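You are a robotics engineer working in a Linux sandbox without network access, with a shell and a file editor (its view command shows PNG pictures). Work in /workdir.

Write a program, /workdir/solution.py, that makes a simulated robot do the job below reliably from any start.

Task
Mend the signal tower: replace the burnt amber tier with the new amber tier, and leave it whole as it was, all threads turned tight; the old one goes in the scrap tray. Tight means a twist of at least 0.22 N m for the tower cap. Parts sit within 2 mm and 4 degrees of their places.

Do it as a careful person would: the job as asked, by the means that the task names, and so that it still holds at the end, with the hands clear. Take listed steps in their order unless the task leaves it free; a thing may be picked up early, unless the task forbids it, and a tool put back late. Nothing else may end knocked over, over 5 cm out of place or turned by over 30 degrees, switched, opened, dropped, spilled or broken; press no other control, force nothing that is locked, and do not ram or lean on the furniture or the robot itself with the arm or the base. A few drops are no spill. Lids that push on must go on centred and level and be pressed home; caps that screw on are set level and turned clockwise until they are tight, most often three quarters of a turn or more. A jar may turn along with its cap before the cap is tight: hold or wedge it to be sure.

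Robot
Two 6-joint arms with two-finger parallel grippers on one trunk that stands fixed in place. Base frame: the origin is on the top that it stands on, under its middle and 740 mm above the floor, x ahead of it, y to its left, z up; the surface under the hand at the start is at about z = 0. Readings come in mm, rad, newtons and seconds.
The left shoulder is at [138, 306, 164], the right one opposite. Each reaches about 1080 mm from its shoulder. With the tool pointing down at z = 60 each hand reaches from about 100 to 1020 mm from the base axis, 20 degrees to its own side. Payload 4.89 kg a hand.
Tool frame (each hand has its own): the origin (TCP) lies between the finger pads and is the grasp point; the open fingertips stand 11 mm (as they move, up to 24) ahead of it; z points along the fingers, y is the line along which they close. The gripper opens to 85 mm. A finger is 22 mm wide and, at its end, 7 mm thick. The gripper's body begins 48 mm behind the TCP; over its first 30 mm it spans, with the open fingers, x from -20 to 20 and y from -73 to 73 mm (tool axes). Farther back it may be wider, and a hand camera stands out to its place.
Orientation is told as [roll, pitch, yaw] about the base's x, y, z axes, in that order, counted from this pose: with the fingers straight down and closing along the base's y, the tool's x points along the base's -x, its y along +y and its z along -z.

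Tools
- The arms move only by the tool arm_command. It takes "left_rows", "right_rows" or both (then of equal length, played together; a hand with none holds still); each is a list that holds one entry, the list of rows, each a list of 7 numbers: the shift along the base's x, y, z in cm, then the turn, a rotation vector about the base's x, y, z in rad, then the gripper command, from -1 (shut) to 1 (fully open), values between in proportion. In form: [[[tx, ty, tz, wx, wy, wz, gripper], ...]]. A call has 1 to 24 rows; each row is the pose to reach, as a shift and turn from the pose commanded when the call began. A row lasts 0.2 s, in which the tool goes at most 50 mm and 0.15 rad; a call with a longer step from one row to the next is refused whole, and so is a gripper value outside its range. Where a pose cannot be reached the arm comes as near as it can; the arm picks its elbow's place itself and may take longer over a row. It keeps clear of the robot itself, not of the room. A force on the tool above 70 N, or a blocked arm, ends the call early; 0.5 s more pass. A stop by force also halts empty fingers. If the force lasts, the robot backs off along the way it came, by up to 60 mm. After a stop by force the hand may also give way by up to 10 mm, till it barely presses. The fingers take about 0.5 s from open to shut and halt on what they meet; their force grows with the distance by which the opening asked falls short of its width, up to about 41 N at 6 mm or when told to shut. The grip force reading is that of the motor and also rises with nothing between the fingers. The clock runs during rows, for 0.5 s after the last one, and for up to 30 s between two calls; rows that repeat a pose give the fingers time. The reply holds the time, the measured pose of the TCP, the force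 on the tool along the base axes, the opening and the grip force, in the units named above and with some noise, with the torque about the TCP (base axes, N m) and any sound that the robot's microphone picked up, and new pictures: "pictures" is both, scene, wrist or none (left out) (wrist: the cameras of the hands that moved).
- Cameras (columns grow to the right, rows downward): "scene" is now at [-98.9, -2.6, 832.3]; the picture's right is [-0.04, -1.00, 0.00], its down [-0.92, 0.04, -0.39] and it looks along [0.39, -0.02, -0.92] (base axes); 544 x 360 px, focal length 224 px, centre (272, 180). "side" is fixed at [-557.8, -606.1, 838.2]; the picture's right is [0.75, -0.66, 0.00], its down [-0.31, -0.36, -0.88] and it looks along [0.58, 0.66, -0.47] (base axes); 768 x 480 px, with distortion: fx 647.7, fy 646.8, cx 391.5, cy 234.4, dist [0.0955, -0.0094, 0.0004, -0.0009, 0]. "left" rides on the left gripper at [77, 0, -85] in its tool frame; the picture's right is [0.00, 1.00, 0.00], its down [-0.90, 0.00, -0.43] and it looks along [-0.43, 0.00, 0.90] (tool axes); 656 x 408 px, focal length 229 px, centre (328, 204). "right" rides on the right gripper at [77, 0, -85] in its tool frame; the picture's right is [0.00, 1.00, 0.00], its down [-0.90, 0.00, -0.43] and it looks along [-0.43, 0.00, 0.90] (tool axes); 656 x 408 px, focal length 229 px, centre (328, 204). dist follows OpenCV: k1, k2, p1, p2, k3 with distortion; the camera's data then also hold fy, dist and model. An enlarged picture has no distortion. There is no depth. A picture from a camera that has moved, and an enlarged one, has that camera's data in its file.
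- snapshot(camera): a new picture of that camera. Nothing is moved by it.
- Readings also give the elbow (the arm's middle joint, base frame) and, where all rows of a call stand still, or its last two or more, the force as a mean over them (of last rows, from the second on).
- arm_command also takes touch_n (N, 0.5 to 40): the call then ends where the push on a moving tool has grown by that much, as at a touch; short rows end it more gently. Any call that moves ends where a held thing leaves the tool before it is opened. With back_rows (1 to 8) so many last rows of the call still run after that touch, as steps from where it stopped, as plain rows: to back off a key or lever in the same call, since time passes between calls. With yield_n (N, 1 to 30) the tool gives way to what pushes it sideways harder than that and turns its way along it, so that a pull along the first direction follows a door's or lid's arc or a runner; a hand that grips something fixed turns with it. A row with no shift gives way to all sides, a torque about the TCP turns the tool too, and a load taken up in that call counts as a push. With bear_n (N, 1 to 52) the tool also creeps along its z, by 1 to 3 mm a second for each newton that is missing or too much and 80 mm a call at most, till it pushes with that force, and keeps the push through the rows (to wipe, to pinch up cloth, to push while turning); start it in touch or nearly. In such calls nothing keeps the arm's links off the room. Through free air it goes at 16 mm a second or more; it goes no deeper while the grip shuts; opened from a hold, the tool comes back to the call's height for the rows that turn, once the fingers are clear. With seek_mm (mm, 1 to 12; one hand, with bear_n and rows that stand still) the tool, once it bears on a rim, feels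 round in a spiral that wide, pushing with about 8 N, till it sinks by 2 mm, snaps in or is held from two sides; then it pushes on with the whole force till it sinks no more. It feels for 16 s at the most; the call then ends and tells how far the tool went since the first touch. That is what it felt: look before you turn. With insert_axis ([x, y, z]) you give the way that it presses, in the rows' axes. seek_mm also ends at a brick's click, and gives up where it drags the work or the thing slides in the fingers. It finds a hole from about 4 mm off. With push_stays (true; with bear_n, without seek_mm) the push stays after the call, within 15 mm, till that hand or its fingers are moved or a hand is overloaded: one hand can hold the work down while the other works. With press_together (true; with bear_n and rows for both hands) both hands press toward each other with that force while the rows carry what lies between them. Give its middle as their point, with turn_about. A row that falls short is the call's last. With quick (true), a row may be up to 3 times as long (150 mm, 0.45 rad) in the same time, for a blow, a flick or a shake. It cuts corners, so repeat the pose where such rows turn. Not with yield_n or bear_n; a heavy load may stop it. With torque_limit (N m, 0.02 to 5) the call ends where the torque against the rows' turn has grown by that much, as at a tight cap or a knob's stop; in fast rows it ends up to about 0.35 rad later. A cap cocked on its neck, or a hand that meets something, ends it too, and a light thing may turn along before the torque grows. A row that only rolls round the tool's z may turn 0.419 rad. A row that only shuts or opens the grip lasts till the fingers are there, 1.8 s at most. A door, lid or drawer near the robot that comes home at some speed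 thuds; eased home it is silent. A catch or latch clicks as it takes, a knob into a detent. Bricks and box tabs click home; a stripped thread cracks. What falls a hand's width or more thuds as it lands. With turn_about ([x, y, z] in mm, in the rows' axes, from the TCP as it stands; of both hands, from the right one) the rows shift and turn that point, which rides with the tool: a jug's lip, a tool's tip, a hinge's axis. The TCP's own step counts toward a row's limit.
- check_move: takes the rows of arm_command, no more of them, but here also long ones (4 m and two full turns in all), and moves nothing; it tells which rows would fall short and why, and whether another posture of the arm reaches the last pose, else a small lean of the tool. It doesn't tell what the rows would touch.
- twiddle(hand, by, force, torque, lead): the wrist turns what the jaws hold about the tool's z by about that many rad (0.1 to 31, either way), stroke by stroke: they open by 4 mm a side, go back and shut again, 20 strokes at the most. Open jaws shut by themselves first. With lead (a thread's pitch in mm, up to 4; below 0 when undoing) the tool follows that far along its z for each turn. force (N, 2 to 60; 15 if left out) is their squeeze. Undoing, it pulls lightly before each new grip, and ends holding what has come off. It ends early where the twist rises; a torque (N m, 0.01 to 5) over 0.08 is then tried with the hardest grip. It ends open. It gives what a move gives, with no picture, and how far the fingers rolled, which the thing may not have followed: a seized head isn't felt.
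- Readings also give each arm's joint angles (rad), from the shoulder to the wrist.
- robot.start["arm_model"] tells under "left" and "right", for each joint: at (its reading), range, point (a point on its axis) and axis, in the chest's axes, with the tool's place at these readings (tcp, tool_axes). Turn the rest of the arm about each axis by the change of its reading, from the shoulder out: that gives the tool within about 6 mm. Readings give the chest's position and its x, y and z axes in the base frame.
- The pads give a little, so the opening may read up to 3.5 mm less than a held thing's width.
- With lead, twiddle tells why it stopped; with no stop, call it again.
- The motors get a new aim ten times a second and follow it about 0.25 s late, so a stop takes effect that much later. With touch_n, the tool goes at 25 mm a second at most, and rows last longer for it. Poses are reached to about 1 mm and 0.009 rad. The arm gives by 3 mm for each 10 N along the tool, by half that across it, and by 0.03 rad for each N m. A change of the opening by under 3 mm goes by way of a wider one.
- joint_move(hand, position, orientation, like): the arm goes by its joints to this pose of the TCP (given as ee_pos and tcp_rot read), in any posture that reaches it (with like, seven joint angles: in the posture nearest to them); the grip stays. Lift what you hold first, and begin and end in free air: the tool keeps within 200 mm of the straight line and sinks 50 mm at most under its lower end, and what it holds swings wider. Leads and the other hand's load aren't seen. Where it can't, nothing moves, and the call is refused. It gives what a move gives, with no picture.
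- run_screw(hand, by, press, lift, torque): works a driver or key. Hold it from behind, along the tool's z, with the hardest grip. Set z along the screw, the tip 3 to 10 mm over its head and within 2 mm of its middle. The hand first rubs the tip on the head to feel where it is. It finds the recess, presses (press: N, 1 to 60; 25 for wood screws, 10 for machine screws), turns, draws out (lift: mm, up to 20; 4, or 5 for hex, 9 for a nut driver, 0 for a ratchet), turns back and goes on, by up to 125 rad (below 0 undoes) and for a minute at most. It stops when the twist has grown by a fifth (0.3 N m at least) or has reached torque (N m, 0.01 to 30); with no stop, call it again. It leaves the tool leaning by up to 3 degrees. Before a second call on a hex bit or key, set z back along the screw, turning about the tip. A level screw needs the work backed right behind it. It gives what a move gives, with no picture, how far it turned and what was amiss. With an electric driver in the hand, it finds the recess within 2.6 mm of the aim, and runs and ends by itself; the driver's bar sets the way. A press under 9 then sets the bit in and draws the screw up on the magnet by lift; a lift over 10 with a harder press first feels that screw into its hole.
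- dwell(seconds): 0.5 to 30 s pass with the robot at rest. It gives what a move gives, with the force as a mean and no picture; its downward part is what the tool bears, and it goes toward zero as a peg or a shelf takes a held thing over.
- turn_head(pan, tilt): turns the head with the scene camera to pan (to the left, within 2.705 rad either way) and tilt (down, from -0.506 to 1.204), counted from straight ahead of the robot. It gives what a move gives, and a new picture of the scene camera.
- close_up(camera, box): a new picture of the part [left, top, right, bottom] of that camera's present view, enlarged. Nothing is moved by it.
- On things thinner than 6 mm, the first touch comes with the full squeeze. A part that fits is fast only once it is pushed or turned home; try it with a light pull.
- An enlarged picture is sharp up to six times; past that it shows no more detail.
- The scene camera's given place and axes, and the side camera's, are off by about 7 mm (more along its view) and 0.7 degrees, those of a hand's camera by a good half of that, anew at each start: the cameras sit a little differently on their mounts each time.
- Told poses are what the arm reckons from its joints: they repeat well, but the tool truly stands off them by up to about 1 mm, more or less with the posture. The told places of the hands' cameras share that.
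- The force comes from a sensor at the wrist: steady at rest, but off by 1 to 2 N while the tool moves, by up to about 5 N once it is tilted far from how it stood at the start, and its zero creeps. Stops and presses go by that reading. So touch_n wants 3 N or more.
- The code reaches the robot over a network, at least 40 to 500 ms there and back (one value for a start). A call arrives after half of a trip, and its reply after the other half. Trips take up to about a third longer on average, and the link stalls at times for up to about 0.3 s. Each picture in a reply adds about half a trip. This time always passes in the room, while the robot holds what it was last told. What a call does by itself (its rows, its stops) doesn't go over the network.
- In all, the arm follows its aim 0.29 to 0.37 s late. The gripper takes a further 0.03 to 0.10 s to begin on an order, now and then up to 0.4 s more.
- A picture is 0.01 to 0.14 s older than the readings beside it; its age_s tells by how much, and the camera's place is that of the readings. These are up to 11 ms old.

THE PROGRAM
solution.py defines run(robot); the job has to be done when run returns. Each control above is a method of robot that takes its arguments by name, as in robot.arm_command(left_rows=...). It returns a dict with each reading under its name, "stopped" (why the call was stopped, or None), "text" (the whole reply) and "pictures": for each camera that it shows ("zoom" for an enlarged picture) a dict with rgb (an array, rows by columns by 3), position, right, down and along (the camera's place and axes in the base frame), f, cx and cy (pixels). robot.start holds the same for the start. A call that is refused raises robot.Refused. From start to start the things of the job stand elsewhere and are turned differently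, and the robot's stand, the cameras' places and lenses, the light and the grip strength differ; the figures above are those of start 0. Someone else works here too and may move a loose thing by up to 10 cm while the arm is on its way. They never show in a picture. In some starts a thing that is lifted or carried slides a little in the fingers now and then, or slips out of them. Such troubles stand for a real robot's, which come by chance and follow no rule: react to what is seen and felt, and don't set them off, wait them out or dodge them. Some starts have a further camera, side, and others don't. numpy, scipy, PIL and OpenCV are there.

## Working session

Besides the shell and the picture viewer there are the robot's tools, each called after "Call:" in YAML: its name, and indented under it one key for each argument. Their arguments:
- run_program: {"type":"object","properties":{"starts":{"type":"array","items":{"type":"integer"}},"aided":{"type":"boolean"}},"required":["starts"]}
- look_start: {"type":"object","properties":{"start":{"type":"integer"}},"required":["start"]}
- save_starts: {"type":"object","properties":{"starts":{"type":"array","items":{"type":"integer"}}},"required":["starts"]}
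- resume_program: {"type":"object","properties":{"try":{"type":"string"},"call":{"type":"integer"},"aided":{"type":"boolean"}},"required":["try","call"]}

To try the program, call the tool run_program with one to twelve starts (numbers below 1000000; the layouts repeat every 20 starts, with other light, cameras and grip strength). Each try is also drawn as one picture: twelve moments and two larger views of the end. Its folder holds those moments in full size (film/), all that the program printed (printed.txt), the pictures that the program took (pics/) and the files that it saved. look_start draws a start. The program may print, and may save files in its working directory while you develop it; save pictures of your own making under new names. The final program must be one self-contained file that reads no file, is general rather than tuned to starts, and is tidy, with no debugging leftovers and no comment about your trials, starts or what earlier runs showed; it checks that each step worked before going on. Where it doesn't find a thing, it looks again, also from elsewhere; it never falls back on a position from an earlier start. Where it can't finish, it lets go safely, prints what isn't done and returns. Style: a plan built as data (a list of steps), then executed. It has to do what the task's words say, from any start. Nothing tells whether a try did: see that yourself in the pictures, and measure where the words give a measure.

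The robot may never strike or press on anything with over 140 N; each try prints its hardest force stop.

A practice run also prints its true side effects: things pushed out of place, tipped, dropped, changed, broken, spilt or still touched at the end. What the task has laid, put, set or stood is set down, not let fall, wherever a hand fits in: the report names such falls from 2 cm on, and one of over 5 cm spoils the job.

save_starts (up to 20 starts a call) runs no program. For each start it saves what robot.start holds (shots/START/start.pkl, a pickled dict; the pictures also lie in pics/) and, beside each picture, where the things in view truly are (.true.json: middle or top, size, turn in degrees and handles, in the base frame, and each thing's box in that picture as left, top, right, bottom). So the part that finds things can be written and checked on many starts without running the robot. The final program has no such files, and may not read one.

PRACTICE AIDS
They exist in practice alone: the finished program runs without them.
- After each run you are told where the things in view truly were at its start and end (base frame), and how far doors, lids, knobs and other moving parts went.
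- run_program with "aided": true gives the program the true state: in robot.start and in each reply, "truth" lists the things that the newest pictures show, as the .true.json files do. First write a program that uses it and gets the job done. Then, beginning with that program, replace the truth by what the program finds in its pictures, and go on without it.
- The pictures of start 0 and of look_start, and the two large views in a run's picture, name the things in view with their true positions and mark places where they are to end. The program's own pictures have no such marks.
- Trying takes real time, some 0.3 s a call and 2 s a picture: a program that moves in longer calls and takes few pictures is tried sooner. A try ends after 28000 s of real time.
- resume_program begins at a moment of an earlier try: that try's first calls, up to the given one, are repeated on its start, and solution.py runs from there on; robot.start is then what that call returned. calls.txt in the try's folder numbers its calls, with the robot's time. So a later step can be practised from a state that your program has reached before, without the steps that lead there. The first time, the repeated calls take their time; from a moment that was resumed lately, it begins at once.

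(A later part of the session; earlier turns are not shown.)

```bash
cd /workdir && sed -n 420,900p core.py
```

```text
    for border in cv2.findContours(mask.astype(np.uint8), cv2.RETR_LIST, cv2.CHAIN_APPROX_NONE)[0]:
        whole = border.min() > 0 and (border < np.array(mask.shape[::-1]) - 1).all()
        if whole and len(border) > 12 and cv2.contourArea(border, True) < 0:
            points = picture.ground(border[:, 0], z)
            middle, size, degrees = cv2.minAreaRect(points[:, :2].astype(np.float32))
            outward = points - at(middle, z)
            outward /= np.linalg.norm(outward, axis=1, keepdims=True) + 1e-9
            table = picture.sample(picture.masks["table"] | picture.hidden, points + 20 * outward).mean()
            yield np.array(middle), np.array(size), np.radians(degrees), table


def spot_parts(picture, part, tray):
    """Places on the table or in the tray where a loose part of this colour seems to lie."""
    mask = picture.masks[part.colour] & ~picture.hidden
    return [middle for middle, size, _, table in blobs(picture, mask, part.shape.height / 2)
            if 26 < size.max() < 110 and size.min() > 9 and (table > 0.3 or tray.distance(middle) < 0)]


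def spot_tray(picture):
    mask = ~(picture.masks["table"] | picture.masks["amber"] | picture.masks["red"])
    mask = cv2.morphologyEx(mask.astype(np.uint8), cv2.MORPH_OPEN, disc(1))
    for middle, size, heading, table in blobs(picture, mask, TRAY_RIM):
        excess = np.sort(size)[::-1] - TRAY_SIZE
        if table > 0.6 and excess.min() > -15 and excess.max() < 35:
            return Tray(middle, heading + (np.pi / 2 if size[1] > size[0] else 0))
    return None


def spot_tower(picture):
    """The place on the table over which green, red and black are stacked as in the tower, or None."""
    feet = np.mgrid[0:700:4, -500:600:4, 0:1].reshape(3, -1).T.astype(float)
    toward = at(picture.origin, 0) - feet
    toward /= np.linalg.norm(toward, axis=1, keepdims=True) + 1e-9
    sideways = np.cross(toward, UP)

    def share(colour, *offsets):
        soft = cv2.GaussianBlur(picture.masks[colour].astype(np.float32), (0, 0), 1)
        return np.mean([picture.sample(soft, feet + offset) for offset in offsets], 0)

    def band(z):
        return [22 * toward + side * sideways + z * UP for side in (-10, 0, 10)]

    score = (share("green", *band(58)) * share("red", *band(130)) * share("black", 164 * UP, 32 * toward)
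             * share("table", 65 * toward, 65 * sideways, -65 * sideways))
    return feet[score.argmax(), :2] if score.max() > 0.15 else None


# ---------------------------------------------------------------- room on the table

class TableMap:
    """Where the table is bare or holds only things whose places are kept track of."""
    CELL = 5.0
    CORNER = np.array([-200.0, -900.0])

    def __init__(self):
        self.cells = np.moveaxis(np.mgrid[0:230, 0:380], 0, -1) * self.CELL + self.CORNER
        self.bare = np.zeros(self.cells.shape[:2], bool)
        self.distances = np.zeros(self.bare.shape)

    def mark(self, bare):
        self.bare |= bare
        cleaned = cv2.morphologyEx(self.bare.astype(np.uint8), cv2.MORPH_CLOSE, disc(2))
        free, taken = (cv2.distanceTransform(mask, cv2.DIST_L2, 5) for mask in (cleaned, 1 - cleaned))
        self.distances = (free - taken) * self.CELL

    def add(self, picture):
        seen = picture.sample(picture.masks["table"], np.dstack([self.cells, np.zeros(self.bare.shape)]))
        self.mark(cv2.morphologyEx(seen.astype(np.uint8), cv2.MORPH_OPEN, disc(2)) > 0)

    def room(self, xy):
        """The distance to the nearest place that is not known to be bare; negative within such a place."""
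        index = np.round((np.asarray(xy)[..., :2] - self.CORNER) / self.CELL).astype(int)
        index = np.clip(index, 0, np.array(self.bare.shape) - 1)
        return self.distances[index[..., 0], index[..., 1]]


def underside(x_from, x_to, y_from, y_to, z):
    """Points on a level rectangle and on its mirror image in y."""
    xs, ys = (np.linspace(a, b, int((b - a) / 10) + 2) for a, b in ((x_from, x_to), (y_from, y_to)))
    return [(x, side * y, z) for x in xs for y in ys for side in (-1, 1)]


# The fingertips, the knuckles, the gripper's body, the wrist and the camera, from the TCP of a hand pointing down.
HAND_POINTS = np.array(underside(-11, 11, 25, 47, -FINGER_REACH) + underside(-14, 14, 40, 62, 15)
                       + underside(-20, 20, 0, 74, 40) + underside(-42, 42, 0, 42, 80) + underside(-105, -42, 0, 26, 72))


class Bench:
    """What is known of the things on the table, and of the room that they leave for the arm."""

    def __init__(self, base):
        self.base = base
        self.parts = {part.name: part for part in (
            Part("cap", CAP, "black", 156.0),
            Part("red tier", TIER, "red", 127.0),
            Part("burnt tier", TIER, "amber", 91.0),
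            Part("new tier", TIER, "amber", 91.0, place="lost"))}
        self.subject = None
        self.tower = None
        self.tray = None
        self.map = TableMap()

    def bystanders(self):
        """The loose parts other than the one that is being dealt with."""
        return [part for part in self.parts.values() if part.place == "table" and part is not self.subject]

    def column(self):
        """The tower as it stands now: the radius and top of its flange, its stack and its rod."""
        tops = [part.seat + part.shape.height / 2 for part in self.parts.values() if part.place == "tower"]
        return [(FLANGE_RADIUS, FLANGE_TOP), (CAP.radius, max(tops, default=GREEN_TOP)), (ROD_RADIUS, ROD_TOP)]

    def floor(self, xy):
        return TRAY_FLOOR if self.tray.distance(xy[:2]) < 0 else 0.0

    def note(self, part, centre, axis=UP):
        """Records where a loose part lies."""
        part.place, part.centre, part.axis = "table", centre, axis
        self.map.mark(apart(self.map.cells, centre) < part.shape.radius + 18)

    def possible(self, part, match):
        """Whether a loose part could lie like this without reaching into the tower."""
        rim = match.centre + part.shape.radius * AROUND @ frame_about(match.axis)
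        return min(apart(point, self.tower).min() for point in (rim, match.centre)) > CAP.radius - 5

    def identify(self, part, picture, match):
        """The part that was found in looking for one: the amber tiers differ only in their burns."""
        if part.colour != "amber":
            return part
        return self.parts["burnt tier" if shows_burns(picture, match) else "new tier"]

    def hide_known(self, picture):
        """Hides in a picture the tower, the other loose parts and the dark areas of the tray."""
        for radius, top in self.column():
            picture.hide(self.tower, radius, top)
        sought = self.subject.colour
        for part in self.bystanders():
            picture.hide(part.centre[:2], part.shape.radius, 2 * part.centre[2], sought not in ("black", part.colour) and sought)
        rim, floor = (self.tray.distance(picture.plane(z)) for z in (TRAY_RIM, TRAY_FLOOR))
        tray = np.minimum(rim, floor + TRAY_WALL) < picture.slack + 3
        walls = np.maximum(rim, floor) > -2 * TRAY_WALL - picture.slack
        picture.hidden |= tray & (picture.masks["dusky"] | walls & picture.masks["black"])

    def candidates(self, picture, part):
        """Places within reach where a part seems to lie, the likeliest first."""
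        self.hide_known(picture)
        places = [xy for xy in spot_parts(picture, part, self.tray) if self.map.room(xy) > -45 and 200 < apart(xy, self.base) < 950]
        return sorted(places, key=lambda xy: apart(xy, self.tower if part.centre is None else part.centre))

    def room(self, xy, z):
        """The distance from points to the nearest thing; whatever is not kept track of counts as tall and tapering."""
        solids = [(self.map.room(xy) + TAPER * np.clip(z, 0, 120), TALLEST),
                  (np.abs(self.tray.distance(xy) + TRAY_WALL / 2) - TRAY_WALL / 2, TRAY_RIM)]
        solids += [(apart(xy, self.tower) - radius, top) for radius, top in self.column()]
        solids += [(apart(xy, part.centre) - part.shape.radius, 2 * part.centre[2]) for part in self.bystanders()]
        return np.min([np.maximum(level, z - top) for level, top in solids], 0)

    def room_below(self, xy):
        """The level distance to anything at all."""
        return np.minimum(self.room(xy, -100.0), self.tray.distance(xy))

    def room_above(self, xy):
        """The level distance to anything tall."""
        return np.minimum(self.map.room(xy), apart(xy, self.tower) - CAP.radius)

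    def clearance(self, place, yaw, lean):
        """The room round the open hand at a pose."""
        points = place + HAND_POINTS @ turn(yaw, lean).T
        return self.room(points[:, :2], points[:, 2]).min()

    def tightest(self, stops):
        """The least room along a path."""
        return min(self.map.room(np.linspace(a, b, 40)).min() for a, b in zip(stops, stops[1:]))

    def free_spot(self, shunned):
        """A bare place near the tower with room for the hand, away from the shunned places."""
        cells = self.map.cells.reshape(-1, 2)
        reach = apart(cells, self.base)
        cells = cells[(reach > 330) & (reach < 680) & (cells[:, 0] > 200)]
        room = np.min([self.room_below(cells) - 85, self.room_above(cells) - 110]
                      + [apart(cells, place) - 80 for place in shunned], 0)
        return cells[np.argmax(10 * np.minimum(room, 0) - apart(cells, self.tower))]

    def leaning_cost(self, xy, yaw):
        """How much is in the way of a hand that leans both ways along a heading."""
        def lane(back, ahead):
            points = np.mgrid[back:ahead + 1:35, -80:81:40].reshape(2, -1).T @ turn(yaw)[:2, :2].T
            return np.asarray(xy)[..., None, :] + points

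        return (3 * np.maximum(15 - self.room_below(lane(-150, 130)), 0).sum(-1)
                + np.maximum(20 - self.room_above(lane(-200, 290)), 0).sum(-1))

    def leaning_spots(self):
        """Places and headings at which the hand has room to lean, with their costs, the best first."""
        cells = self.map.cells[::6, ::6].reshape(-1, 2)
        cells = cells[(self.room_below(cells) > 60) & (apart(cells, self.base) > 460)]
        spots = []
        for yaw in ALL_YAWS:
            wrists = apart(cells + 225 * turn(yaw)[:2, 0], self.base)
            places = cells[(wrists < 770) & (wrists > apart(cells, self.base))]
            costs = np.max([self.leaning_cost(places + shift, yaw + swing) for shift, swing in
                            (((25, 0), 0.1), ((-25, 0), -0.1), ((0, 25), 0.1), ((0, -25), -0.1))], 0)
            spots += [(place, yaw, cost) for place, cost in zip(places, costs)]
        return sorted(spots, key=lambda spot: spot[2] + 0.2 * apart(spot[0], self.tower))


# ---------------------------------------------------------------- the hand

class Hand:
    """One arm. Its pose is the TCP's place, a yaw about the vertical and a lean about the jaws' line."""

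    def __init__(self, robot, side):
        self.robot = robot
        self.side = side
        self.base = np.array(robot.start["arm_model"][side]["point"][0][:2])
        self.gap = FULL_GAP
        self.holding = 0.0
        self.update(robot.start)
        self.aim, self.aim_turn = self.position, self.rotation

    def update(self, reply):
        self.reply = reply
        self.position = np.array(self.read("ee_pos"), float)
        self.rotation = Rotation.from_euler("xyz", self.read("tcp_rot"))
        joints = self.read("joint angles")
        self.lean = self.read("tcp_rot")[1]
        self.yaw = nearest_angle(self.read("tcp_rot")[2], joints[0] - joints[-1] if self.side == "right" else 0.0)

    def read(self, name):
        return self.reply[f"{self.side}_{name}"]

    def natural_yaw(self, xy):
        """The yaw at a place with the last joint in the middle of its range."""
        return heading_of(xy[:2] - self.base) - np.arcsin(min(1.0, WRIST_OFFSET / apart(xy, self.base)))

    def limited_yaw(self, xy, yaw):
        natural = self.natural_yaw(xy)
        return float(np.clip(yaw, natural - WRIST_RANGE, natural + WRIST_RANGE))

    def reachable_yaw(self, xy, yaw):
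        return self.limited_yaw(xy, nearest_angle(yaw, self.natural_yaw(xy)))

    def rows(self, poses):
        """The rows that lead through (place, yaw, lean) poses."""
        return [[*((place - self.aim) / 10).tolist(), *(orientation(yaw, lean) * self.aim_turn.inv()).as_rotvec().tolist()]
                for place, yaw, lean in poses]

    def order(self, rows):
        return {f"{self.side}_rows": [[[*row, 2 * self.gap / FULL_GAP - 1] for row in rows]]}

    def can_reach(self, *poses):
        """Whether the arm could go to the first of some poses from above, and on through the others."""
        place, yaw, lean = poses[0]
        over = at(place, max(place[2], CRUISE))
        path = [(at(self.aim, max(self.aim[2], over[2])), (self.yaw + yaw) / 2, 0.0), (over, yaw, 0.0), (over, yaw, lean), *poses]
        return "fall short" not in self.robot.check_move(**self.order(self.rows(path)))["text"]

    def play(self, poses, **options):
        """Goes through poses, one a row. Tells whether one of the options stopped it."""
        for first in range(0, len(poses), 23):
            chunk = poses[first:first + 23]
            self.update(self.robot.arm_command(**self.order(self.rows(chunk + chunk[-1:])), **options))
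            place, rotation = chunk[-1][0], orientation(*chunk[-1][1:])
            stopped = self.reply["stopped"]
            if stopped or np.linalg.norm(self.position - place) > 4 or (self.rotation * rotation.inv()).magnitude() > 0.04:
                self.aim, self.aim_turn = self.position, self.rotation
                self.check_hold()
                if stopped and options:
                    return True
                raise Trouble(stopped or "the arm could not reach its aim")
            # The reading is noisy, so the record of the commanded pose follows it only in part.
            self.aim = 0.7 * place + 0.3 * self.position
            self.aim_turn = Rotation.concatenate([rotation, self.rotation]).mean([0.7, 0.3])
            self.check_hold()
        return False

    def check_hold(self):
        if self.holding and (self.read("finger_gap") < 0.75 * self.holding or "left the" in (self.reply["stopped"] or "")):
            self.holding = 0.0
            raise Trouble("the part slipped out of the fingers")

    def move(self, place, yaw=None, lean=None, step=40.0, touch=None):
        """Moves in a straight line, by step mm a row. With touch (N), tells whether it ended on one."""
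        start = np.r_[self.aim, self.yaw, self.lean]
        change = np.r_[place, self.yaw if yaw is None else yaw, self.lean if lean is None else lean] - start
        count = int(np.ceil(max(np.linalg.norm(change[:3]) / step, np.linalg.norm(change[3:]) / 0.12, 1)))
        states = [start + change * k / count for k in range(1, count + 1)]
        return self.play([(state[:3], state[3], state[4]) for state in states], **({"touch_n": touch} if touch else {}))

    def stand(self, rows, **options):
        self.update(self.robot.arm_command(**self.order([[0.0] * 6] * rows), **options))

    def open(self, gap=OPEN_GAP):
        """Opens the fingers; a held part is first eased off, so that it is not flicked away."""
        if self.holding:
            self.gap, self.holding = min(self.holding + 6, gap), 0.0
            self.stand(2)
        if gap != self.gap:
            self.gap = gap
            self.stand(2)

    def close_on(self, width=None):
        """Shuts the fingers on a part of a known width, or of any."""
        self.gap = 0.0
        self.stand(3)
        gap = self.read("finger_gap")
        if gap < 10 or width and abs(gap - width) > 5:
            self.open(FULL_GAP)
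            raise Trouble("the fingers did not close on the part")
        self.holding = width or gap

    def seek(self):
        """Bears down gently and feels round for the way in."""
        self.stand(4, bear_n=8, seek_mm=4)
        self.aim, self.aim_turn = self.position, self.rotation
        self.check_hold()

    def twiddle(self, by, **options):
        """Turns what lies between the fingers along its thread until the robot stops. Returns the reason, if any."""
        for _ in range(3):
            self.update(self.robot.twiddle(hand=self.side, by=by, force=35, lead=float(np.copysign(PITCH, by)), **options))
            self.aim, self.aim_turn = self.position, self.rotation
            self.gap = 0.0 if self.read("finger_force") > 5 else min(self.read("finger_gap"), FULL_GAP)
            reason = self.reply["text"].partition("stopped:")[2]
            if reason:
                break
        return reason


# ---------------------------------------------------------------- the job

class Job:
    """The plan's steps and the skills that they are made of."""

    def __init__(self, robot):
        self.robot = robot
        self.hand = Hand(robot, "right")
        self.left = Hand(robot, "left")
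        self.bench = Bench(self.hand.base)
        self.first = Picture(robot.start["pictures"]["right"])
        self.mount = (self.hand.rotation.inv().apply(self.first.origin - self.hand.position),
                      self.hand.rotation.inv().as_matrix() @ self.first.axes)
        self.mount_error = np.zeros(6)
        self.wood = None
        # The held part, with its middle and axis in the hand's frame.
        self.held, self.offset, self.held_axis = None, np.zeros(3), UP
        # The poses tried since a part was last taken up or set down.
        self.tried = []

    # ---- looking

    def look(self):
        """A wide picture from the hand."""
        picture = Picture(self.robot.snapshot(camera="right")["pictures"]["right"], self.wood, self.mount_error)
        self.bench.map.add(picture)
        return picture

    def look_from_head(self):
        picture = Picture(self.robot.turn_head(pan=0.05, tilt=1.15)["pictures"]["scene"], slack=30.0)
        self.bench.map.add(picture)
        return picture

    def look_closely(self, point, size):
        """An enlarged picture from the hand that is size mm high at a point."""
        rotation = self.hand.rotation.as_matrix()
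        local = (point - self.hand.position - rotation @ self.mount[0]) @ rotation @ self.mount[1]
        limits = np.array(self.first.rgb.shape[1::-1])
        box = limits * np.clip(size * self.first.f / local[2] / limits[1], 1 / 6, 1)
        corner = np.clip(local[:2] / local[2] * self.first.f + self.first.middle - box / 2, 0, limits - box)
        reply = self.robot.close_up(camera="right", box=[int(v) for v in (*corner, *(corner + box))])
        return Picture(reply["pictures"]["zoom"], self.wood, self.mount_error)

    def look_around(self):
        """Wide pictures of the table from one place after another."""
        middle = AHEAD if self.bench.tower is None else self.bench.tower
        for shift, yaw in (((0, 0), 0.0), ((0, -120), 3.0), ((-50, 130), 1.6), (None, None), ((150, -200), 0.0),
                           ((150, 100), 0.0), ((300, -330), -1.2)):
            if shift is None:
                yield self.look_from_head()
                continue
            pose = (at(middle + shift, HIGH), self.hand.reachable_yaw(middle + shift, yaw), 0.0)
            if self.hand.can_reach(pose):
                self.travel(*pose)
                yield self.look()

    def calibrate(self):
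        """Looks at the cap from several sides: that gives both the rod's place and the error of the camera's mount."""
        bench, cap = self.bench, self.bench.parts["cap"]

        def view(size, reach):
            picture = self.look_closely(at(bench.tower, cap.seat), size)
            return picture, fit_part(picture, cap, at(bench.tower, cap.seat), UP, reach, (4, 4, 4, 0, 0, 0))

        def gaps(x):
            for picture, _ in views:
                picture.correct(x[:6])
            return np.concatenate([edge_gaps(picture, CAP, at(bench.tower + x[6:], cap.seat), UP, match.edges)
                                   for picture, match in views])

        self.travel(at(bench.tower, 300), 0.0)
        views = [view(160, 40)]
        if views[0][1].support < 0.5:
            return False
        bench.tower = views[0][1].centre[:2]
        for swing in (-2, 0, 2):
            self.hand.move(at(bench.tower, 205), self.hand.natural_yaw(bench.tower) + swing, 0.0)
            views.append(view(100, 14))
        views = [(picture, match) for picture, match in views if match.support > 0.5]
        x = solve(gaps, (3, 3, 3, 0.006, 0.006, 0.006, 6, 6), (100, 50, 20, 8, 4, 2, 2, 2))
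        if len(views) < 3 or np.median(np.abs(gaps(x))) > 1.2:
            return False
        self.mount_error, bench.tower = x[:6], bench.tower + x[6:]
        cap.centre = at(bench.tower, cap.seat)
        return True

    def on_tower(self, part):
        """The pose of a part that is topmost on the tower, or None. The cap may also lie askew there."""
        seat = at(self.bench.tower, part.seat)
        self.travel(at(seat, max(part.seat + 60, 190)), self.clear_view())
        picture = self.look_closely(seat + 10 * UP, 95)
        match = fit_part(picture, part, seat, UP, 8, (1, 1, 5, 0.03, 0.03, 0))
        if part.shape is CAP and match.overlap < 0.93:
            askew = fit_part(picture, part, seat + 6 * UP, UP, 25, (6, 6, 3, 0.2, 0.2, 0))
            if askew.overlap > 0.75 and askew.support > max(match.support + 0.1, 0.5):
                return askew
        return match if match.overlap > 0.55 and match.support > 0.55 and apart(match.centre, seat) < 4 else None

    def is_seated(self, part):
        match = self.on_tower(part)
        return (match is not None and apart(match.centre, self.bench.tower) < 4 and match.axis[2] > np.cos(0.06)
                and abs(match.centre[2] - part.seat) < (2 if part.shape is CAP else 3))

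    def viewpoint(self, xy):
        """A pose over a place from which the hand sees it against the table and could go on down."""
        outward = heading_of(xy - self.bench.tower)
        if apart(xy, self.bench.tower) < 80:
            return self.choose([(at(xy, 185), outward + side * np.pi / 2, 0.0, 0.0) for side in (-1, 1)])
        levels = ((100, 0), (185, 45), (HIGH, 150))
        return self.choose([(at(xy, z), yaw, 0.0, cost) for z, cost in levels for yaw in ALL_YAWS], drop=60)

    def sight(self, part, xy):
        """Hovers over a loose part until it lies still beneath the hand. Tells whether it is there."""
        bench = self.bench
        known = part.axis if part.place == "table" else np.zeros(3)
        part.place, pose = "lost", None
        for _ in range(5):
            if pose is None or apart(xy, pose[0]) > 20:
                pose = self.viewpoint(xy)
            self.travel(at(xy, pose[0][2]), pose[1])
            picture = self.look_closely(at(xy, 25), 130)
            bench.hide_known(picture)
            match = recognise(picture, part, at(xy, bench.floor(xy)), bench.possible)
            if match is None:
                return False
            if apart(match.centre, xy) < (12 if abs(match.axis[2]) > 0.99 else 4):
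                # A cap on its edge looks much the same from both faces, so there the way it was put down counts.
                mirrored = part.shape is CAP and known[:2] @ match.axis[:2] < -0.8
                bench.note(bench.identify(part, picture, match), match.centre, -match.axis if mirrored else match.axis)
                return part.place == "table"
            xy = match.centre[:2]
        return False

    def locate(self, part):
        """Finds a part that is not in the hand: where it was last known, on the tower, or anywhere on the table."""
        self.hand.open()
        if part.place == "table":
            if self.sight(part, part.centre[:2]):
                return
        elif apart(part.centre, self.bench.tower) < 120:
            match = self.on_tower(part)
            if match is not None:
                part.centre, part.axis = match.centre, match.axis
                part.place = "tower" if apart(match.centre, self.bench.tower) < 4 and match.axis[2] > np.cos(0.12) else "perched"
                return
        part.place = "lost"
        for picture in self.look_around():
            for xy in self.bench.candidates(picture, part)[:3]:
                if sum(apart(xy, place) < 25 for place, _, _ in self.tried) < 4 and self.sight(part, xy):
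                    return
        raise Trouble(f"the {part.name} is nowhere to be seen")

    def measure_hold(self, part):
```

```bash
cd /workdir && sed -n 900,1360p core.py
```

```text
    def measure_hold(self, part):
        """Measures how the held part sits between the fingers."""
        hand = self.hand
        guess = hand.position + hand.rotation.apply(self.offset)
        picture = self.look_closely(guess + UP * part.shape.height / 4, 85)
        match = max((fit_part(picture, part, guess + rise * UP, UP, 14, (5, 1, 5, 0, 0.1, 0), turn(hand.yaw))
                     for rise in (0, -6, 6, -12)), key=lambda match: len(match.edges))
        if match.overlap < 0.55 or match.support < 0.35:
            raise Trouble(f"the {part.name} does not sit properly between the fingers")
        self.offset, self.held_axis = hand.rotation.inv().apply([match.centre - hand.position, match.axis])

    # ---- choosing poses

    def choose(self, options, drop=0.0):
        """The best (place, yaw, lean, cost) option within reach: by the room drop mm below it, its cost and earlier tries."""
        def merit(option):
            place, yaw, lean, cost = option
            room = self.bench.clearance(place - drop * UP, yaw, lean)
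            repeats = sum(np.linalg.norm(place - tried[0]) < 20 and abs(yaw - tried[1]) < 0.6 and abs(lean - tried[2]) < 0.1
                          for tried in self.tried)
            return min(room, 25) + 3 * min(room, 5) - cost - abs(yaw) - 30 * repeats

        natural = self.hand.natural_yaw(options[0][0])
        options = [(place, nearest_angle(yaw, natural), lean, cost) for place, yaw, lean, cost in options]
        for *pose, _ in sorted((option for option in options if abs(option[1] - natural) <= WRIST_RANGE), key=merit)[:-61:-1]:
            if self.hand.can_reach(pose):
                self.tried.append(pose)
                return pose
        self.tried.append(options[0][:3])
        raise Trouble("the place is out of the arm's reach")

    def clear_view(self):
        """The yaw at which the hand's camera sees the top of the tower against bare table."""
        def room(yaw):
            return self.bench.room_below(self.bench.tower + np.outer(np.arange(100, 280, 20), turn(yaw)[:2, 0])).min()

        yaws = self.hand.natural_yaw(self.bench.tower) + np.linspace(-WRIST_RANGE, WRIST_RANGE, 39)
        return max(yaws, key=lambda yaw: min(room(yaw), 40) - 10 * abs(yaw))

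    def grip_pose(self, part):
        """The pose in which to grip a loose part as it lies. The hand leans only where it has no room otherwise."""
        slant = np.linalg.norm(part.axis[:2])
        if slant < 0.4:
            yaws = [(yaw, 5 * (abs(yaw - self.hand.yaw) > 0.3) + 60 * abs(turn(yaw)[:, 1] @ part.axis))
                    for yaw in (self.hand.yaw, *ALL_YAWS)]
        else:
            ways = np.arange(0, 2 * np.pi, np.pi / 2 if slant > 0.95 else np.pi)
            yaws = [(heading_of(part.axis) + way + skew, 40 * abs(skew) + 15 * abs(np.sin(way)) * (part.shape is TIER))
                    for way in ways for skew in np.linspace(-0.3, 0.3, 5)]
        options = []
        for lean in (0.0, -0.25, 0.25, -0.5, 0.5):
            lowest = self.bench.floor(part.centre) + FINGER_REACH * np.cos(lean) + FINGER_WIDTH / 2 * abs(np.sin(lean)) + 3
            rise = max(part.shape.grip_height if slant < 0.4 else 2.0, (lowest - part.centre[2]) / np.cos(lean))
            options += [(part.centre + rise * turn(yaw, lean)[:, 2], yaw, lean, cost + (25 + 20 * abs(lean) if lean else 0))
                        for yaw, cost in yaws]
        pose = self.choose(options)
        if self.bench.clearance(*pose) < -20:
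            raise Trouble(f"there is no room for the fingers round the {part.name}")
        return pose

    def can_lean(self, xy, yaw):
        return self.hand.can_reach(*[(at(xy, z), yaw, lean) for z, lean in ((25, LEANS[0]), (55, 0.2), (25, LEANS[1]))])

    def leaning_spot(self):
        """The roomiest place and heading at which a part can be turned over, and its cost."""
        for xy, yaw, cost in self.bench.leaning_spots()[:120:3]:
            if self.can_lean(xy, self.hand.reachable_yaw(xy, yaw)):
                return xy, yaw, cost
        raise Unfinished("there is no room to turn a part over")

    def levelling_lean(self):
        """The lean at which the held part stands or lies squarely."""
        if abs(self.held_axis[1]) > 0.7:
            return 0.0
        tilt = nearest_angle(4 * np.arctan2(self.held_axis[0], self.held_axis[2]), 0.0) / 4
        return float(np.clip(-tilt, -0.5, 0.5)) if abs(tilt) > 0.02 else 0.0

    # ---- moving

    def travel(self, place, yaw, lean=0.0):
        """Goes up, across and down to a pose, keeping over or clear of what stands on the table."""
        hand, bench = self.hand, self.bench
        if apart(place, hand.position) > 30 or abs(yaw - hand.yaw) > 0.3 or abs(lean - hand.lean) > 0.1:
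            stops = [hand.aim[:2], place[:2]]
            height = max(CRUISE, place[2], hand.aim[2] if place[2] >= CRUISE else 0)
            if bench.tower is not None:
                if bench.tightest(stops) < min(70, bench.map.room(np.array(stops)).min() - 15):
                    stops.insert(1, bench.tower)
                if bench.tightest(stops) < 0:
                    height = HIGH
            if hand.aim[2] < height - 5:
                hand.move(at(hand.aim, height), step=30)
            if abs(hand.lean) > 0.3:
                hand.move(hand.aim, lean=0.0)
            for stop in stops[1:]:
                hand.move(at(stop, height), hand.limited_yaw(stop, yaw), 0.0, step=30 if hand.holding else 45)
            if lean:
                hand.move(hand.aim, yaw, lean)
        if np.linalg.norm(place - hand.aim) > 0.8 or abs(yaw - hand.yaw) + abs(lean - hand.lean) > 0.02:
            tight = place[2] < CRUISE and bench.clearance(place, yaw, lean) < 20
            if hand.move(place, yaw, lean, step=5 if tight else 35, touch=5 if tight else None):
                raise Trouble("the hand met something on its way down")

    def reach_for(self, part, place, yaw, lean=0.0):
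        """Lowers the open hand round a part."""
        hand = self.hand
        self.travel(at(place, max(place[2] + 30, min(hand.aim[2], place[2] + 70))), yaw, lean)
        if hand.move(place, yaw, lean, step=5, touch=5) and hand.position[2] > place[2] + 4:
            raise Trouble(f"the fingers met something over the {part.name}")

    def grasp(self, part, pose, width=None):
        self.reach_for(part, *pose)
        self.hand.close_on(width)
        self.take_hold(part)

    def take_hold(self, part):
        hand = self.hand
        self.held, part.place, self.tried = part, "hand", []
        self.offset, self.held_axis = hand.rotation.inv().apply([part.centre - hand.position, part.axis])
        self.offset[1] = 0.0

    def lift(self, z, step=5.0):
        """Draws the held part straight up. If it resists, it is left where it was. Tells whether it came."""
        hand = self.hand
        start = hand.aim
        if not hand.move(at(start, z), step=step, touch=12):
            return True
        hand.move(start, step=5, touch=20)
        self.let_go("lost")
        return False

    def let_go(self, place):
        hand = self.hand
        part, self.held = self.held, None
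        part.place, part.axis = place, hand.rotation.apply(self.held_axis)
        part.centre = hand.position + hand.rotation.apply(self.offset)
        hand.open()

    def resting_place(self, xy, yaw, lean):
        """Where the TCP is when the held part rests with its middle over a place."""
        height = self.bench.floor(xy) + resting_height(self.held.shape, turn(yaw, lean) @ self.held_axis)
        return at(xy, height) - turn(yaw, lean) @ self.offset

    def set_down(self, xy, yaw, lean):
        """Lowers the held part at a place until it rests, and lets go."""
        hand = self.hand
        rest = self.resting_place(xy, yaw, lean)
        self.travel(at(rest, min(rest[2] + 65, max(hand.aim[2], rest[2] + 20))), yaw, lean)
        touched = (hand.move(rest + 12 * UP, yaw, lean, step=5, touch=5)
                   or hand.move(at(rest, min(rest[2] - 14, 15)), yaw, lean, step=1.2, touch=4))
        # An early touch is put down to the part having slid. If it was an obstacle, the next place will show that.
        early = hand.position[2] - rest[2]
        self.offset = self.offset - hand.rotation.inv().apply(early * UP)
        if not touched or early > 14:
            self.tried.append((hand.position, yaw, lean))
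            raise Trouble(f"the {self.held.name} did not come to rest where it should")
        self.let_go("table")
        self.tried = []
        hand.move(hand.aim + 55 * UP, yaw, lean, step=20)

    # ---- taking parts

    def take(self, part):
        """Gets a part into the hand, upright, from wherever it is."""
        for _ in range(8):
            if part.place != "tower":
                self.locate(part)
            if part.place == "tower":
                return self.unscrew(part) if part.shape is CAP else self.pull_off(part)
            upright = part.place == "table" and part.axis[2] > 0.99
            if not upright and self.turn_over(part):
                continue
            pose = self.grip_pose(part)
            if upright and not pose[2]:
                return self.grasp(part, pose, 2 * part.shape.radius)
            self.fetch(part, pose)
        raise Trouble(f"the {part.name} could not be stood upright")

    def unscrew(self, cap):
        """Takes the cap off the rod. If it only rests on the start of its thread, it is simply lifted."""
        hand, tower = self.hand, self.bench.tower
        hand.open()
        pose = (at(tower, cap.centre[2] + CAP.grip_height), 0.0, 0.0)
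        cap.place = "lost"
        if cap.centre[2] > cap.seat + THREAD_LENGTH / 2:
            self.grasp(cap, pose, 2 * CAP.radius)
            if self.lift(hand.aim[2] + 8, step=1.0):
                return
        self.reach_for(cap, *pose)
        if "come off" not in hand.twiddle(-31.0) or abs(hand.read("finger_gap") - 2 * CAP.radius) > 5:
            raise Trouble("the cap did not come off its thread")
        hand.holding = 2 * CAP.radius
        cap.centre, cap.axis = at(tower, hand.position[2] - CAP.grip_height), UP
        self.take_hold(cap)
        hand.move(hand.aim + 25 * UP, lean=0.0, step=8)

    def pull_off(self, tier):
        self.hand.open()
        tier.centre, tier.axis = at(self.bench.tower, tier.seat), UP
        self.travel(at(tier.centre, 185), 0.0)
        self.grasp(tier, (tier.centre + TIER.grip_height * UP, 0.0, 0.0), 2 * TIER.radius)
        if not self.lift(CRUISE):
            raise Trouble(f"the {tier.name} sticks on the rod")

    def fetch(self, part, pose):
        """Brings an awkwardly placed part into the open, lying so that it can be turned over there if need be."""
        hand = self.hand
        hand.open(80.0)
        self.grasp(part, pose)
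        if not self.lift(hand.aim[2] + 35):
            raise Trouble(f"the {part.name} is caught")
        lean = self.levelling_lean()
        axis = turn(hand.yaw, lean) @ self.held_axis
        if axis[2] > 0.7:
            return self.lay_aside(part)
        spot, heading, _ = self.leaning_spot()
        self.set_down(spot, hand.reachable_yaw(spot, heading + (hand.yaw - heading_of(axis) if axis[2] > -0.7 else 0)), lean)

    def turn_over(self, part):
        """Turns a fallen part a quarter turn toward upright, if it lies squarely and the hand has room. Tells whether it did."""
        hand, xy, shape = self.hand, part.centre[:2], part.shape
        if part.place != "table" or 0.15 < abs(part.axis[2]) < 0.99:
            return False
        _, heading, least_cost = self.leaning_spot()
        yaw = hand.reachable_yaw(xy, heading_of(part.axis) if abs(part.axis[2]) < 0.7 else heading)
        if self.bench.leaning_cost(xy, yaw) > least_cost + 150 or not self.can_lean(xy, yaw):
            return False
        before = resting_height(shape, part.axis)
        after = shape.height / 2 + shape.radius - before
        rise = max(2.0, 24.5 - before)
        ahead = max(25.5 - after, 0.6 * rise)
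        hand.open(80.0)
        self.grasp(part, (at(xy, before + rise) + ahead * turn(yaw)[:, 0], yaw, LEANS[0]), 2 * shape.radius)
        hand.move(hand.aim + 30 * UP, yaw, LEANS[0], step=15)
        hand.move(self.resting_place(xy, yaw, LEANS[1]) + 30 * UP, yaw, LEANS[1])
        self.set_down(xy, yaw, LEANS[1])
        hand.move(at(xy, 100), yaw, 0.0)
        return True

    # ---- delivering parts

    def put(self, xy, yaws):
        """Sets the held part down squarely, with the hand at the roomiest of these yaws."""
        lean = self.levelling_lean()
        _, yaw, _ = self.choose([(self.resting_place(xy, yaw, lean), yaw, lean, 0.0) for yaw in yaws])
        self.set_down(xy, yaw, lean)

    def lay_aside(self, part):
        self.put(self.bench.free_spot([place for place, _, _ in self.tried]), ALL_YAWS)

    def scrap(self, part):
        bench = self.bench
        for _ in range(3):
            last = bench.tray.centre
            yaw = self.hand.reachable_yaw(last, nearest_angle(2 * bench.tray.heading + np.pi, 0.0) / 2)
            self.travel(at(last, CRUISE) + 35 * turn(yaw)[:, 0], yaw)
            bench.tray = spot_tray(self.look()) or bench.tray
            if apart(bench.tray.centre, last) < 15:
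                break
        self.put(bench.tray.centre, [yaw, yaw + np.pi])
        if not self.lies_in_tray(part):
            raise Trouble(f"the {part.name} is not in the tray")

    def lies_in_tray(self, part):
        bench = self.bench
        for shift, z in ((0, 250), (40, HIGH)):
            self.travel(at(bench.tray.centre + shift, z), self.hand.reachable_yaw(bench.tray.centre, 0.0))
            picture = self.look()
            tray = spot_tray(picture)
            if tray is not None:
                bench.tray = tray
                seen = picture.ground(np.argwhere(picture.masks[part.colour])[:, ::-1], TRAY_RIM)
                return (tray.distance(seen[:, :2]) < 0).sum() > 600 * picture.scale(at(tray.centre, TRAY_RIM)) ** 2
        return False

    def align_over_rod(self, part):
        """Brings the held part upright just over the rod's tip. Returns the hand's lean."""
        above = at(self.bench.tower, ROD_TOP + 12 + part.shape.height / 2)
        yaw = self.clear_view()
        self.travel(above + turn(yaw) @ ([45, 0, 0] - self.offset), yaw)
        self.measure_hold(part)
        lean = self.levelling_lean()
        if abs(lean) > 0.2 or abs(self.offset[0]) > 9 or abs(self.offset[2] + part.shape.grip_height) > 12:
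            raise Trouble(f"the {part.name} has shifted too far in the fingers")
        self.hand.move(above - turn(0.0, lean) @ self.offset, 0.0, lean, step=15)
        return lean

    def lower_on_rod(self, part, depth, lean):
        """Feeds the held part onto the rod until its middle is at a height, or it is as low as the hand may go."""
        hand = self.hand
        shift = -turn(0.0, lean) @ self.offset
        line = self.bench.tower + shift[:2]
        entered = ROD_TOP + part.shape.height / 2 + shift[2] - 8
        home = max(depth + shift[2], ROD_TOP - PALM + 3)
        for _ in range(3):
            for z, step in ((entered, 1.0), (home + 10, 5.0), (max(home - 9, ROD_TOP - PALM + 1), 1.0)):
                due = z < hand.position[2] - 1 and (step == 1.0 or z < entered)
                if due and hand.move(at(line, z), 0.0, lean, step=step, touch=4 if step == 1.0 else 6):
                    break
            if hand.position[2] < home + 2.5:
                return
            before = hand.position
            hand.seek()
            if hand.position[2] > before[2] - 2:
                break
            line = hand.position[:2]
        if hand.position[2] > (entered - 5 if part.shape is TIER else home + 2.5):
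            raise Trouble(f"the {part.name} does not go onto the rod")

    def stack(self, tier):
        self.lower_on_rod(tier, tier.seat, self.align_over_rod(tier))
        self.let_go("lost")
        self.hand.move(at(self.hand.aim, 190), step=25)
        if not self.is_seated(tier):
            raise Trouble(f"the {tier.name} is not seated")
        tier.place = "tower"

    def screw_on(self, cap):
        hand = self.hand
        lean = self.align_over_rod(cap)
        self.lower_on_rod(cap, cap.seat + THREAD_LENGTH, lean)
        # The thread is started about the cap's own axis, before the grip is changed.
        centre = hand.aim + turn(0.0, lean) @ self.offset
        yaws = np.linspace(0, -1.6, 17)[1:]
        hand.play([(centre + 0.5 * yaw * UP - turn(yaw, lean) @ self.offset, yaw, lean) for yaw in yaws], torque_limit=0.3)
        self.let_go("lost")
        hand.move(at(self.bench.tower, cap.seat + THREAD_LENGTH + CAP.grip_height), lean=0.0, step=5)
        if "torque asked" not in hand.twiddle(31.0, torque=TWIST):
            raise Trouble("the cap does not tighten")
        twist = self.prove_twist(cap)
        hand.move(at(hand.aim, 200), step=15)
        if twist < TWIST - 0.05 or not self.is_seated(cap):
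            raise Trouble("the cap is not tight and level")
        cap.place = "tower"
        print(f"The cap bears a twist of {twist:.2f} N m.")

    def prove_twist(self, cap):
        """Turns the cap on in small steps until the wrist feels the twist asked for. Returns the twist reached.

        Single readings jitter while the fingers hold something fixed, so the last few are averaged.
        """
        hand = self.hand
        place = at(self.bench.tower, cap.seat + CAP.grip_height)
        hand.move(place, 1.0, 0.0)
        zero = hand.read("torque")[2]
        hand.close_on(2 * CAP.radius)
        twists = []
        for yaw in np.arange(0.97, 0.2, -0.03):
            hand.play([(place, yaw, 0.0)])
            twists = twists[-4:] + [hand.read("torque")[2] - zero]
            if len(twists) == 5 and np.mean(twists) >= TWIST:
                break
        hand.open()
        return np.mean(twists)

    def free_hand(self):
        """Leaves the hand empty, open and raised. What it still holds is set down on the table."""
        hand, tower = self.hand, self.bench.tower
        for _ in range(4):
            try:
                if self.held is not None and not hand.holding:
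                    self.let_go("lost")
                if tower is not None and hand.aim[2] > 150 and apart(hand.aim, self.left.base) < 200:
                    hand.move(at(0.7 * hand.aim[:2] + 0.3 * tower, hand.aim[2]), step=5, touch=8)
                height = max(hand.aim[2], CRUISE)
                if self.held is None:
                    hand.open(max(hand.gap, OPEN_GAP))
                    hand.move(at(hand.aim, height), step=15)
                    return
                if self.lift(height):
                    self.lay_aside(self.held)
            except Trouble as trouble:
                print(f"Trouble while freeing the hand: {trouble}.")

    # ---- steps of the plan

    def make_room(self):
        """Swings the left arm up and away, so that its shoulder neither hides nor blocks anything."""
        left = self.left
        bearing, reach, yaw = heading_of(left.aim[:2] - left.base), apart(left.aim, left.base), left.yaw
        left.move(at(left.aim, 450))
        poses = []
        for share in np.linspace(0, 1, 47)[1:]:
            swing = share * (1.9 - bearing)
            xy = left.base + (reach + share * (480 - reach)) * turn(bearing + swing)[:2, 0]
            poses.append((at(xy, 450), yaw + swing, 0.0))
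        left.play(poses)

    def survey(self):
        """Finds the tower and the tray, and maps the bare table."""
        bench = self.bench
        bench.map.add(self.first)
        pictures = [self.look_from_head(), self.first]
        bench.tower = spot_tower(pictures[0])
        for picture in self.look_around():
            if self.wood is None:
                self.wood = picture.wood
            if bench.tower is None:
                bench.tower = spot_tower(picture)
            pictures.insert(0, picture)
            bench.tray = next(filter(None, map(spot_tray, pictures)), None)
            if bench.tower is not None and bench.tray is not None:
                bench.map.mark((bench.tray.distance(bench.map.cells) < 25) | (apart(bench.map.cells, bench.tower) < 70))
                return
        raise Unfinished(f"the {'tower' if bench.tower is None else 'scrap tray'} was not found")

    def measure_tower(self):
        """Fixes the rod's place; if the cap is not where it seemed to be, looks for the tower from elsewhere."""
        if self.calibrate():
            return
        for picture in self.look_around():
            place = spot_tower(picture)
            if place is not None:
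                self.bench.tower = place
                if self.calibrate():
                    return
        raise Unfinished("the tower could not be measured")

    def find(self, name):
        """Makes sure that a loose part is there before the tower is opened."""
        part = self.bench.subject = self.bench.parts[name]
        for picture in self.look_around():
            for xy in self.bench.candidates(picture, part):
                return self.bench.note(part, at(xy, part.shape.height / 2))
        raise Unfinished(f"the {name} was not found")

    def transfer(self, name, delivery):
        """Takes a part and delivers it; after trouble, finds it anew and tries again."""
        part = self.bench.subject = self.bench.parts[name]
        for _ in range(ATTEMPTS):
            try:
                self.take(part)
                return getattr(self, delivery)(part)
            except Trouble as trouble:
                print(f"Trouble with the {name}: {trouble}.")
                self.free_hand()
        if delivery != "scrap" or not self.lies_in_tray(part):
            raise Unfinished(f"the {name} could not be dealt with")

    def inspect(self):
        """Checks that the old tier is still in the tray, and takes the hand away."""
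        if not self.lies_in_tray(self.bench.parts["burnt tier"]):
            self.transfer("burnt tier", "scrap")
        self.hand.move(at(self.hand.aim, HIGH))


def run(robot):
    job = Job(robot)
    for index, (step, *arguments) in enumerate(PLAN):
        try:
            getattr(job, step)(*arguments)
        except (Trouble, Unfinished, robot.Refused) as reason:
            print(f"Stopped: {reason}.")
            print("Not done: " + "; ".join(" ".join(entry) for entry in PLAN[index:]) + ".")
            job.free_hand()
            return
    print("The tower is mended and the burnt tier is in the scrap tray.")
```

```bash
cd /workdir && cat tail.py scen.py d3.py inject.py pl.sh pq.sh ed.py dbg.py; ls runs | tail -8; ls runs/*023* | head -30
```

```text
# ======================= practice-only logging =======================
import functools, time as _time
_run = run
_NAMES = {"cap": "tower cap", "red tier": "red tier", "burnt tier": "burnt amber tier", "new tier": "new amber tier"}
_STATE = {"truth": [], "clock": 0, "n": 0, "depth": 0}
np.set_printoptions(precision=1, suppress=True)


class _Proxy:
    def __init__(self, robot):
        self._r = robot
        self.start = robot.start
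        self.Refused = robot.Refused

    def __getattr__(self, name):
        f = getattr(self._r, name)

        def call(**kw):
            r = f(**kw)
            _STATE["n"] += 1
            if name == "check_move" and "fall short" in r["text"]:
                _STATE["short"] = _STATE.get("short", 0) + 1
            if r.get("truth") and r.get("pictures"):
                _STATE["truth"] = r["truth"]
            _STATE["clock"] = r.get("clock", _STATE["clock"])
            if name in ("arm_command", "twiddle"):
                extra = [l for l in r["text"].split("\n") if not l.startswith(("left_", "right_", "chest", "head", "clock", "right joints", "left joints"))]
                if r["stopped"] or extra:
                    print("      #%d %s" % (_STATE["n"], name), np.array(r["right_ee_pos"]), "F", r["right_force"], "gap", r["right_finger_gap"], " | ".join(extra)[:260])
            return r
        return call


def _true(name):
    for t in _STATE["truth"]:
        if t["name"] == _NAMES.get(name, name):
            return t.get("centre", t.get("top")), t.get("tilt")


def _fmt(v):
    if isinstance(v, Part):
        return v.name
    if isinstance(v, Match):
        return "Match(%s ax %s ov %.2f sup %.2f)" % (v.centre, np.round(v.axis * 100), v.overlap, v.support)
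    if isinstance(v, (float, np.floating)):
        return "%.3f" % v
    if isinstance(v, tuple):
        return "(" + ", ".join(map(_fmt, v)) + ")"
    return str(v)


def _log(name, after=None):
    f = getattr(Job, name)

    @functools.wraps(f)
    def g(self, *a, **k):
        if after is None:
            print("  " * _STATE["depth"] + "[%d t%.0f] %s %s" % (_STATE["n"], _STATE["clock"], name, " ".join(map(_fmt, a))))
        _STATE["depth"] += 1
        try:
            r = f(self, *a, **k)
        finally:
            _STATE["depth"] -= 1
        if after is not None:
            print("  " * _STATE["depth"] + "[%d t%.0f] %s %s -> %s" % (_STATE["n"], _STATE["clock"], name, " ".join(map(_fmt, a)), _fmt(r)), after(self, *a))
        return r
    setattr(Job, name, g)


for _n in ("transfer", "grasp", "set_down", "fetch", "free_hand", "inspect", "lower_on_rod"):
    _log(_n)
_log("survey", lambda j: (j.bench.tower, j.bench.tray, _true("cap"), j.wood))
_log("find", lambda j, n: (j.bench.parts[n].centre, _true(n)))
_log("calibrate", lambda j: (j.bench.tower, j.mount_error * [1, 1, 1, 1000, 1000, 1000], _true("cap")))
_log("sight", lambda j, p, xy: (p.centre, np.round(p.axis * 100), "z %.0f yaw %.2f" % (j.hand.aim[2], j.hand.yaw), _true(p.name)))
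_log("on_tower", lambda j, p: _true(p.name))
_log("measure_hold", lambda j, p: ("off", j.offset, "lean %.2f" % j.levelling_lean(), "at", j.hand.position + j.hand.rotation.apply(j.offset), _true(p.name)))
_log("turn_over", lambda j, p: "")
_log("prove_twist", lambda j, p: "")
_log("lies_in_tray", lambda j, p: (j.bench.tray, _true(p.name)))


def run(robot):
    _run(_Proxy(robot))
    print("end", _STATE["n"], _STATE["clock"], "short", _STATE.get("short", 0))


# ======================= practice-only drop drills =======================
def _drop(self, part):
    rng = _D["rng"]
    r = rng.uniform(*_D["radius"][part.name])
    a = rng.uniform(0, 2 * np.pi)
    xy = self.bench.tower + r * np.array([np.cos(a), np.sin(a)])
    lean = rng.uniform(*_D["lean"][part.name]) * rng.choice([-1, 1])
    z = rng.uniform(*_D["z"][part.name])
    yaw = rng.uniform(-1.5, 1.5)
    self.travel(at(xy, max(z, 205)), yaw, float(np.clip(lean, -0.6, 0.9)))
    self.hand.move(at(xy, z))
    self.hand.gap, self.hand.holding = 70.0, 0.0
    self.hand.stand(4)
    self.let_go("lost")
    self.free_hand()
    self.robot.dwell(seconds=1)
    self.look()
    t = _true(part.name)
    print("=== DROPPED", part.name, "r %.0f z %.0f lean %.2f ->" % (r, z, lean), t, "radial", t and round(float(apart(t[0], self.bench.tower))))


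Job.drop = _drop
_D = {"radius": {"cap": (0, 45), "red tier": (10, 80), "burnt tier": (10, 80), "new tier": (10, 80)},
      "lean": {"cap": (0, 0.1), "red tier": (0.2, 0.8), "burnt tier": (0.2, 0.8), "new tier": (0.2, 0.8)},
      "z": {"cap": (185, 215), "red tier": (205, 220), "burnt tier": (205, 220), "new tier": (205, 220)}}
_run3 = run


def run(robot):
    _D["rng"] = np.random.default_rng(int(abs(robot.start["pictures"]["scene"]["position"][0]) * 10) + SEED)
    _run3(robot)
SEED = 3
_D["radius"]["cap"] = (0, 9); _D["z"]["cap"] = (183, 200); _D["lean"]["cap"] = (0, 0.05)


def _drop_in_tray(self, part):
    xy = self.bench.tray.centre + _D["rng"].uniform(-45, 45, 2)
    self.travel(at(xy, 205), 0.0, 0.3)
    self.hand.gap, self.hand.holding = 70.0, 0.0
    self.hand.stand(4)
    self.let_go("lost")
    self.free_hand()
    self.look()
    print("=== DROPPED over tray", _true(part.name))


Job.drop_in_tray = _drop_in_tray
PLAN[4:] = ([("transfer", "cap", "drop")] * 4 + PLAN[4:6] + [("transfer", "burnt tier", "drop_in_tray")] + PLAN[6:9]
            + [("transfer", "cap", "drop")] + PLAN[9:])


# ======================= practice-only fault injection =======================
_INJ = {"count": None, "rng": None, "done": 0, "job": None}
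_P, _MAX = 0.5, 3
_take_hold = Job.take_hold


def _armed(self, part):
    _take_hold(self, part)
    rng = _INJ["rng"]
    _INJ["job"] = self
    _INJ["count"] = None
    if part.axis[2] > 0.7 and not _INJ.get("last") == part.name and _INJ["done"] < _MAX and rng.random() < _P:
        on_rod = apart(part.centre, self.bench.tower) < 10 and part.shape is TIER
        _INJ["count"] = int(rng.integers(12, 36) if on_rod else rng.integers(1, 20))
        _INJ["last"] = part.name


Job.take_hold = _armed


class _Dropper:
    def __init__(self, robot):
        self._r = robot
        self.start = robot.start
        self.Refused = robot.Refused
        _INJ["rng"] = np.random.default_rng(int(abs(robot.start["pictures"]["scene"]["position"][0]) * 10) + SEED)

    def __getattr__(self, name):
        return getattr(self._r, name)

    def arm_command(self, **kw):
        rows = kw.get("right_rows", [None])[0]
        if rows and _INJ["count"] is not None:
            if rows[0][6] > -0.99:
                _INJ["count"] = None
            elif _INJ["count"] >= len(rows):
                _INJ["count"] -= len(rows)
            else:
                k = _INJ["count"]
                _INJ["count"] = None
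                _INJ["done"] += 1
                rows = [list(r) for r in (rows + [rows[-1]] * 2)[:min(k + 3, 24)]]
                for r in rows[k:]:
                    r[6] = 0.6
                r = self._r.arm_command(right_rows=[rows])
                r = self._r.arm_command(right_rows=[[[0, 0, 0, 0, 0, 0, -1]] * 3])
                print("   INJECTED DROP", _INJ["job"].held.name, "near", r["right_ee_pos"])
                r = dict(r)
                r["stopped"] = "the held thing left the tool"
                return r
        return self._r.arm_command(**kw)


_run2 = run
SEED = 0


def run(robot):
    _run2(_Dropper(robot))
#!/bin/bash
# show a run's log compactly
sed -e 's/right joints allow a turn about the tool.s z of: \[[^]]*\]//' -e 's/left joints allow a turn about the tool.s z of: \[[^]]*\]//' -e 's/stopped in row \([0-9]*\) (right hand): the force on the tool changed by as much.*/TOUCH row \1/' -e 's/array(//g' runs/$1/printed.txt -e 's/stops so far: [0-9]*, the hardest at [0-9]* N//' -e 's/np.float64//' | grep -v 'gap [0-9.]* *$' | cut -c1-${2:-250}
#!/bin/bash
./pl.sh $1 400 | grep -v -E "free_hand *$|TOUCH|transfer .* drop|lower_on_rod|measure_hold|set_down|twiddle|^ *$" | sed -e 's/  */ /g' -e 's/\[ /[/g' -e 's/right hand out of reach, approached as far as the arm can//' | cut -c1-${2:-170}
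class Ed:
    def __init__(s,f): s.f=f; s.s=open(f).read()
    def rep(s,a,b,n=1):
        assert s.s.count(a)==n,(a,s.s.count(a))
        s.s=s.s.replace(a,b)
    def cut(s,a,b,new):
        i=s.s.index(a);j=s.s.index(b,i)
        s.s=s.s[:i]+new+s.s[j:]
    def save(s): open(s.f,'w').write(s.s)
import json,glob,numpy as np,cv2
from core import *
def load(f,**kw):
    d=json.load(open(f[:-4]+'.json'));d['rgb']=cv2.imread(f)[...,::-1].copy()
    return Picture(d,**kw)
def bench(run,upto,tower,tray,new=None):
    b=Bench(np.array([60,-420.]))
    for f in sorted(glob.glob(f'runs/{run}/pics/*.png')):
        n=f.split('/')[-1]
        if int(n[:3])<=upto and (n.endswith('right.png') or (n.endswith('scene.png') and int(n[:3])>0)): b.map.add(load(f))
    b.tower=np.array(tower,float);b.tray=Tray(np.array(tray,float),np.pi/2)
    b.map.mark((b.tray.distance(b.map.cells) < 25) | (apart(b.map.cells, b.tower) < 70))
    if new is not None: b.note(b.parts['new tier'],at(new,21))
    return b
019_start108
019_start109
020_start102
021_start106
022_start106
023_start1
023_start13
023_start7
runs/023_start1:
calls.txt
film
film.png
pics
printed.txt
solution.py

runs/023_start13:
calls.txt
film
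film.png
pics
printed.txt
solution.py

runs/023_start7:
calls.txt
film
film.png
pics
printed.txt
solution.py
```

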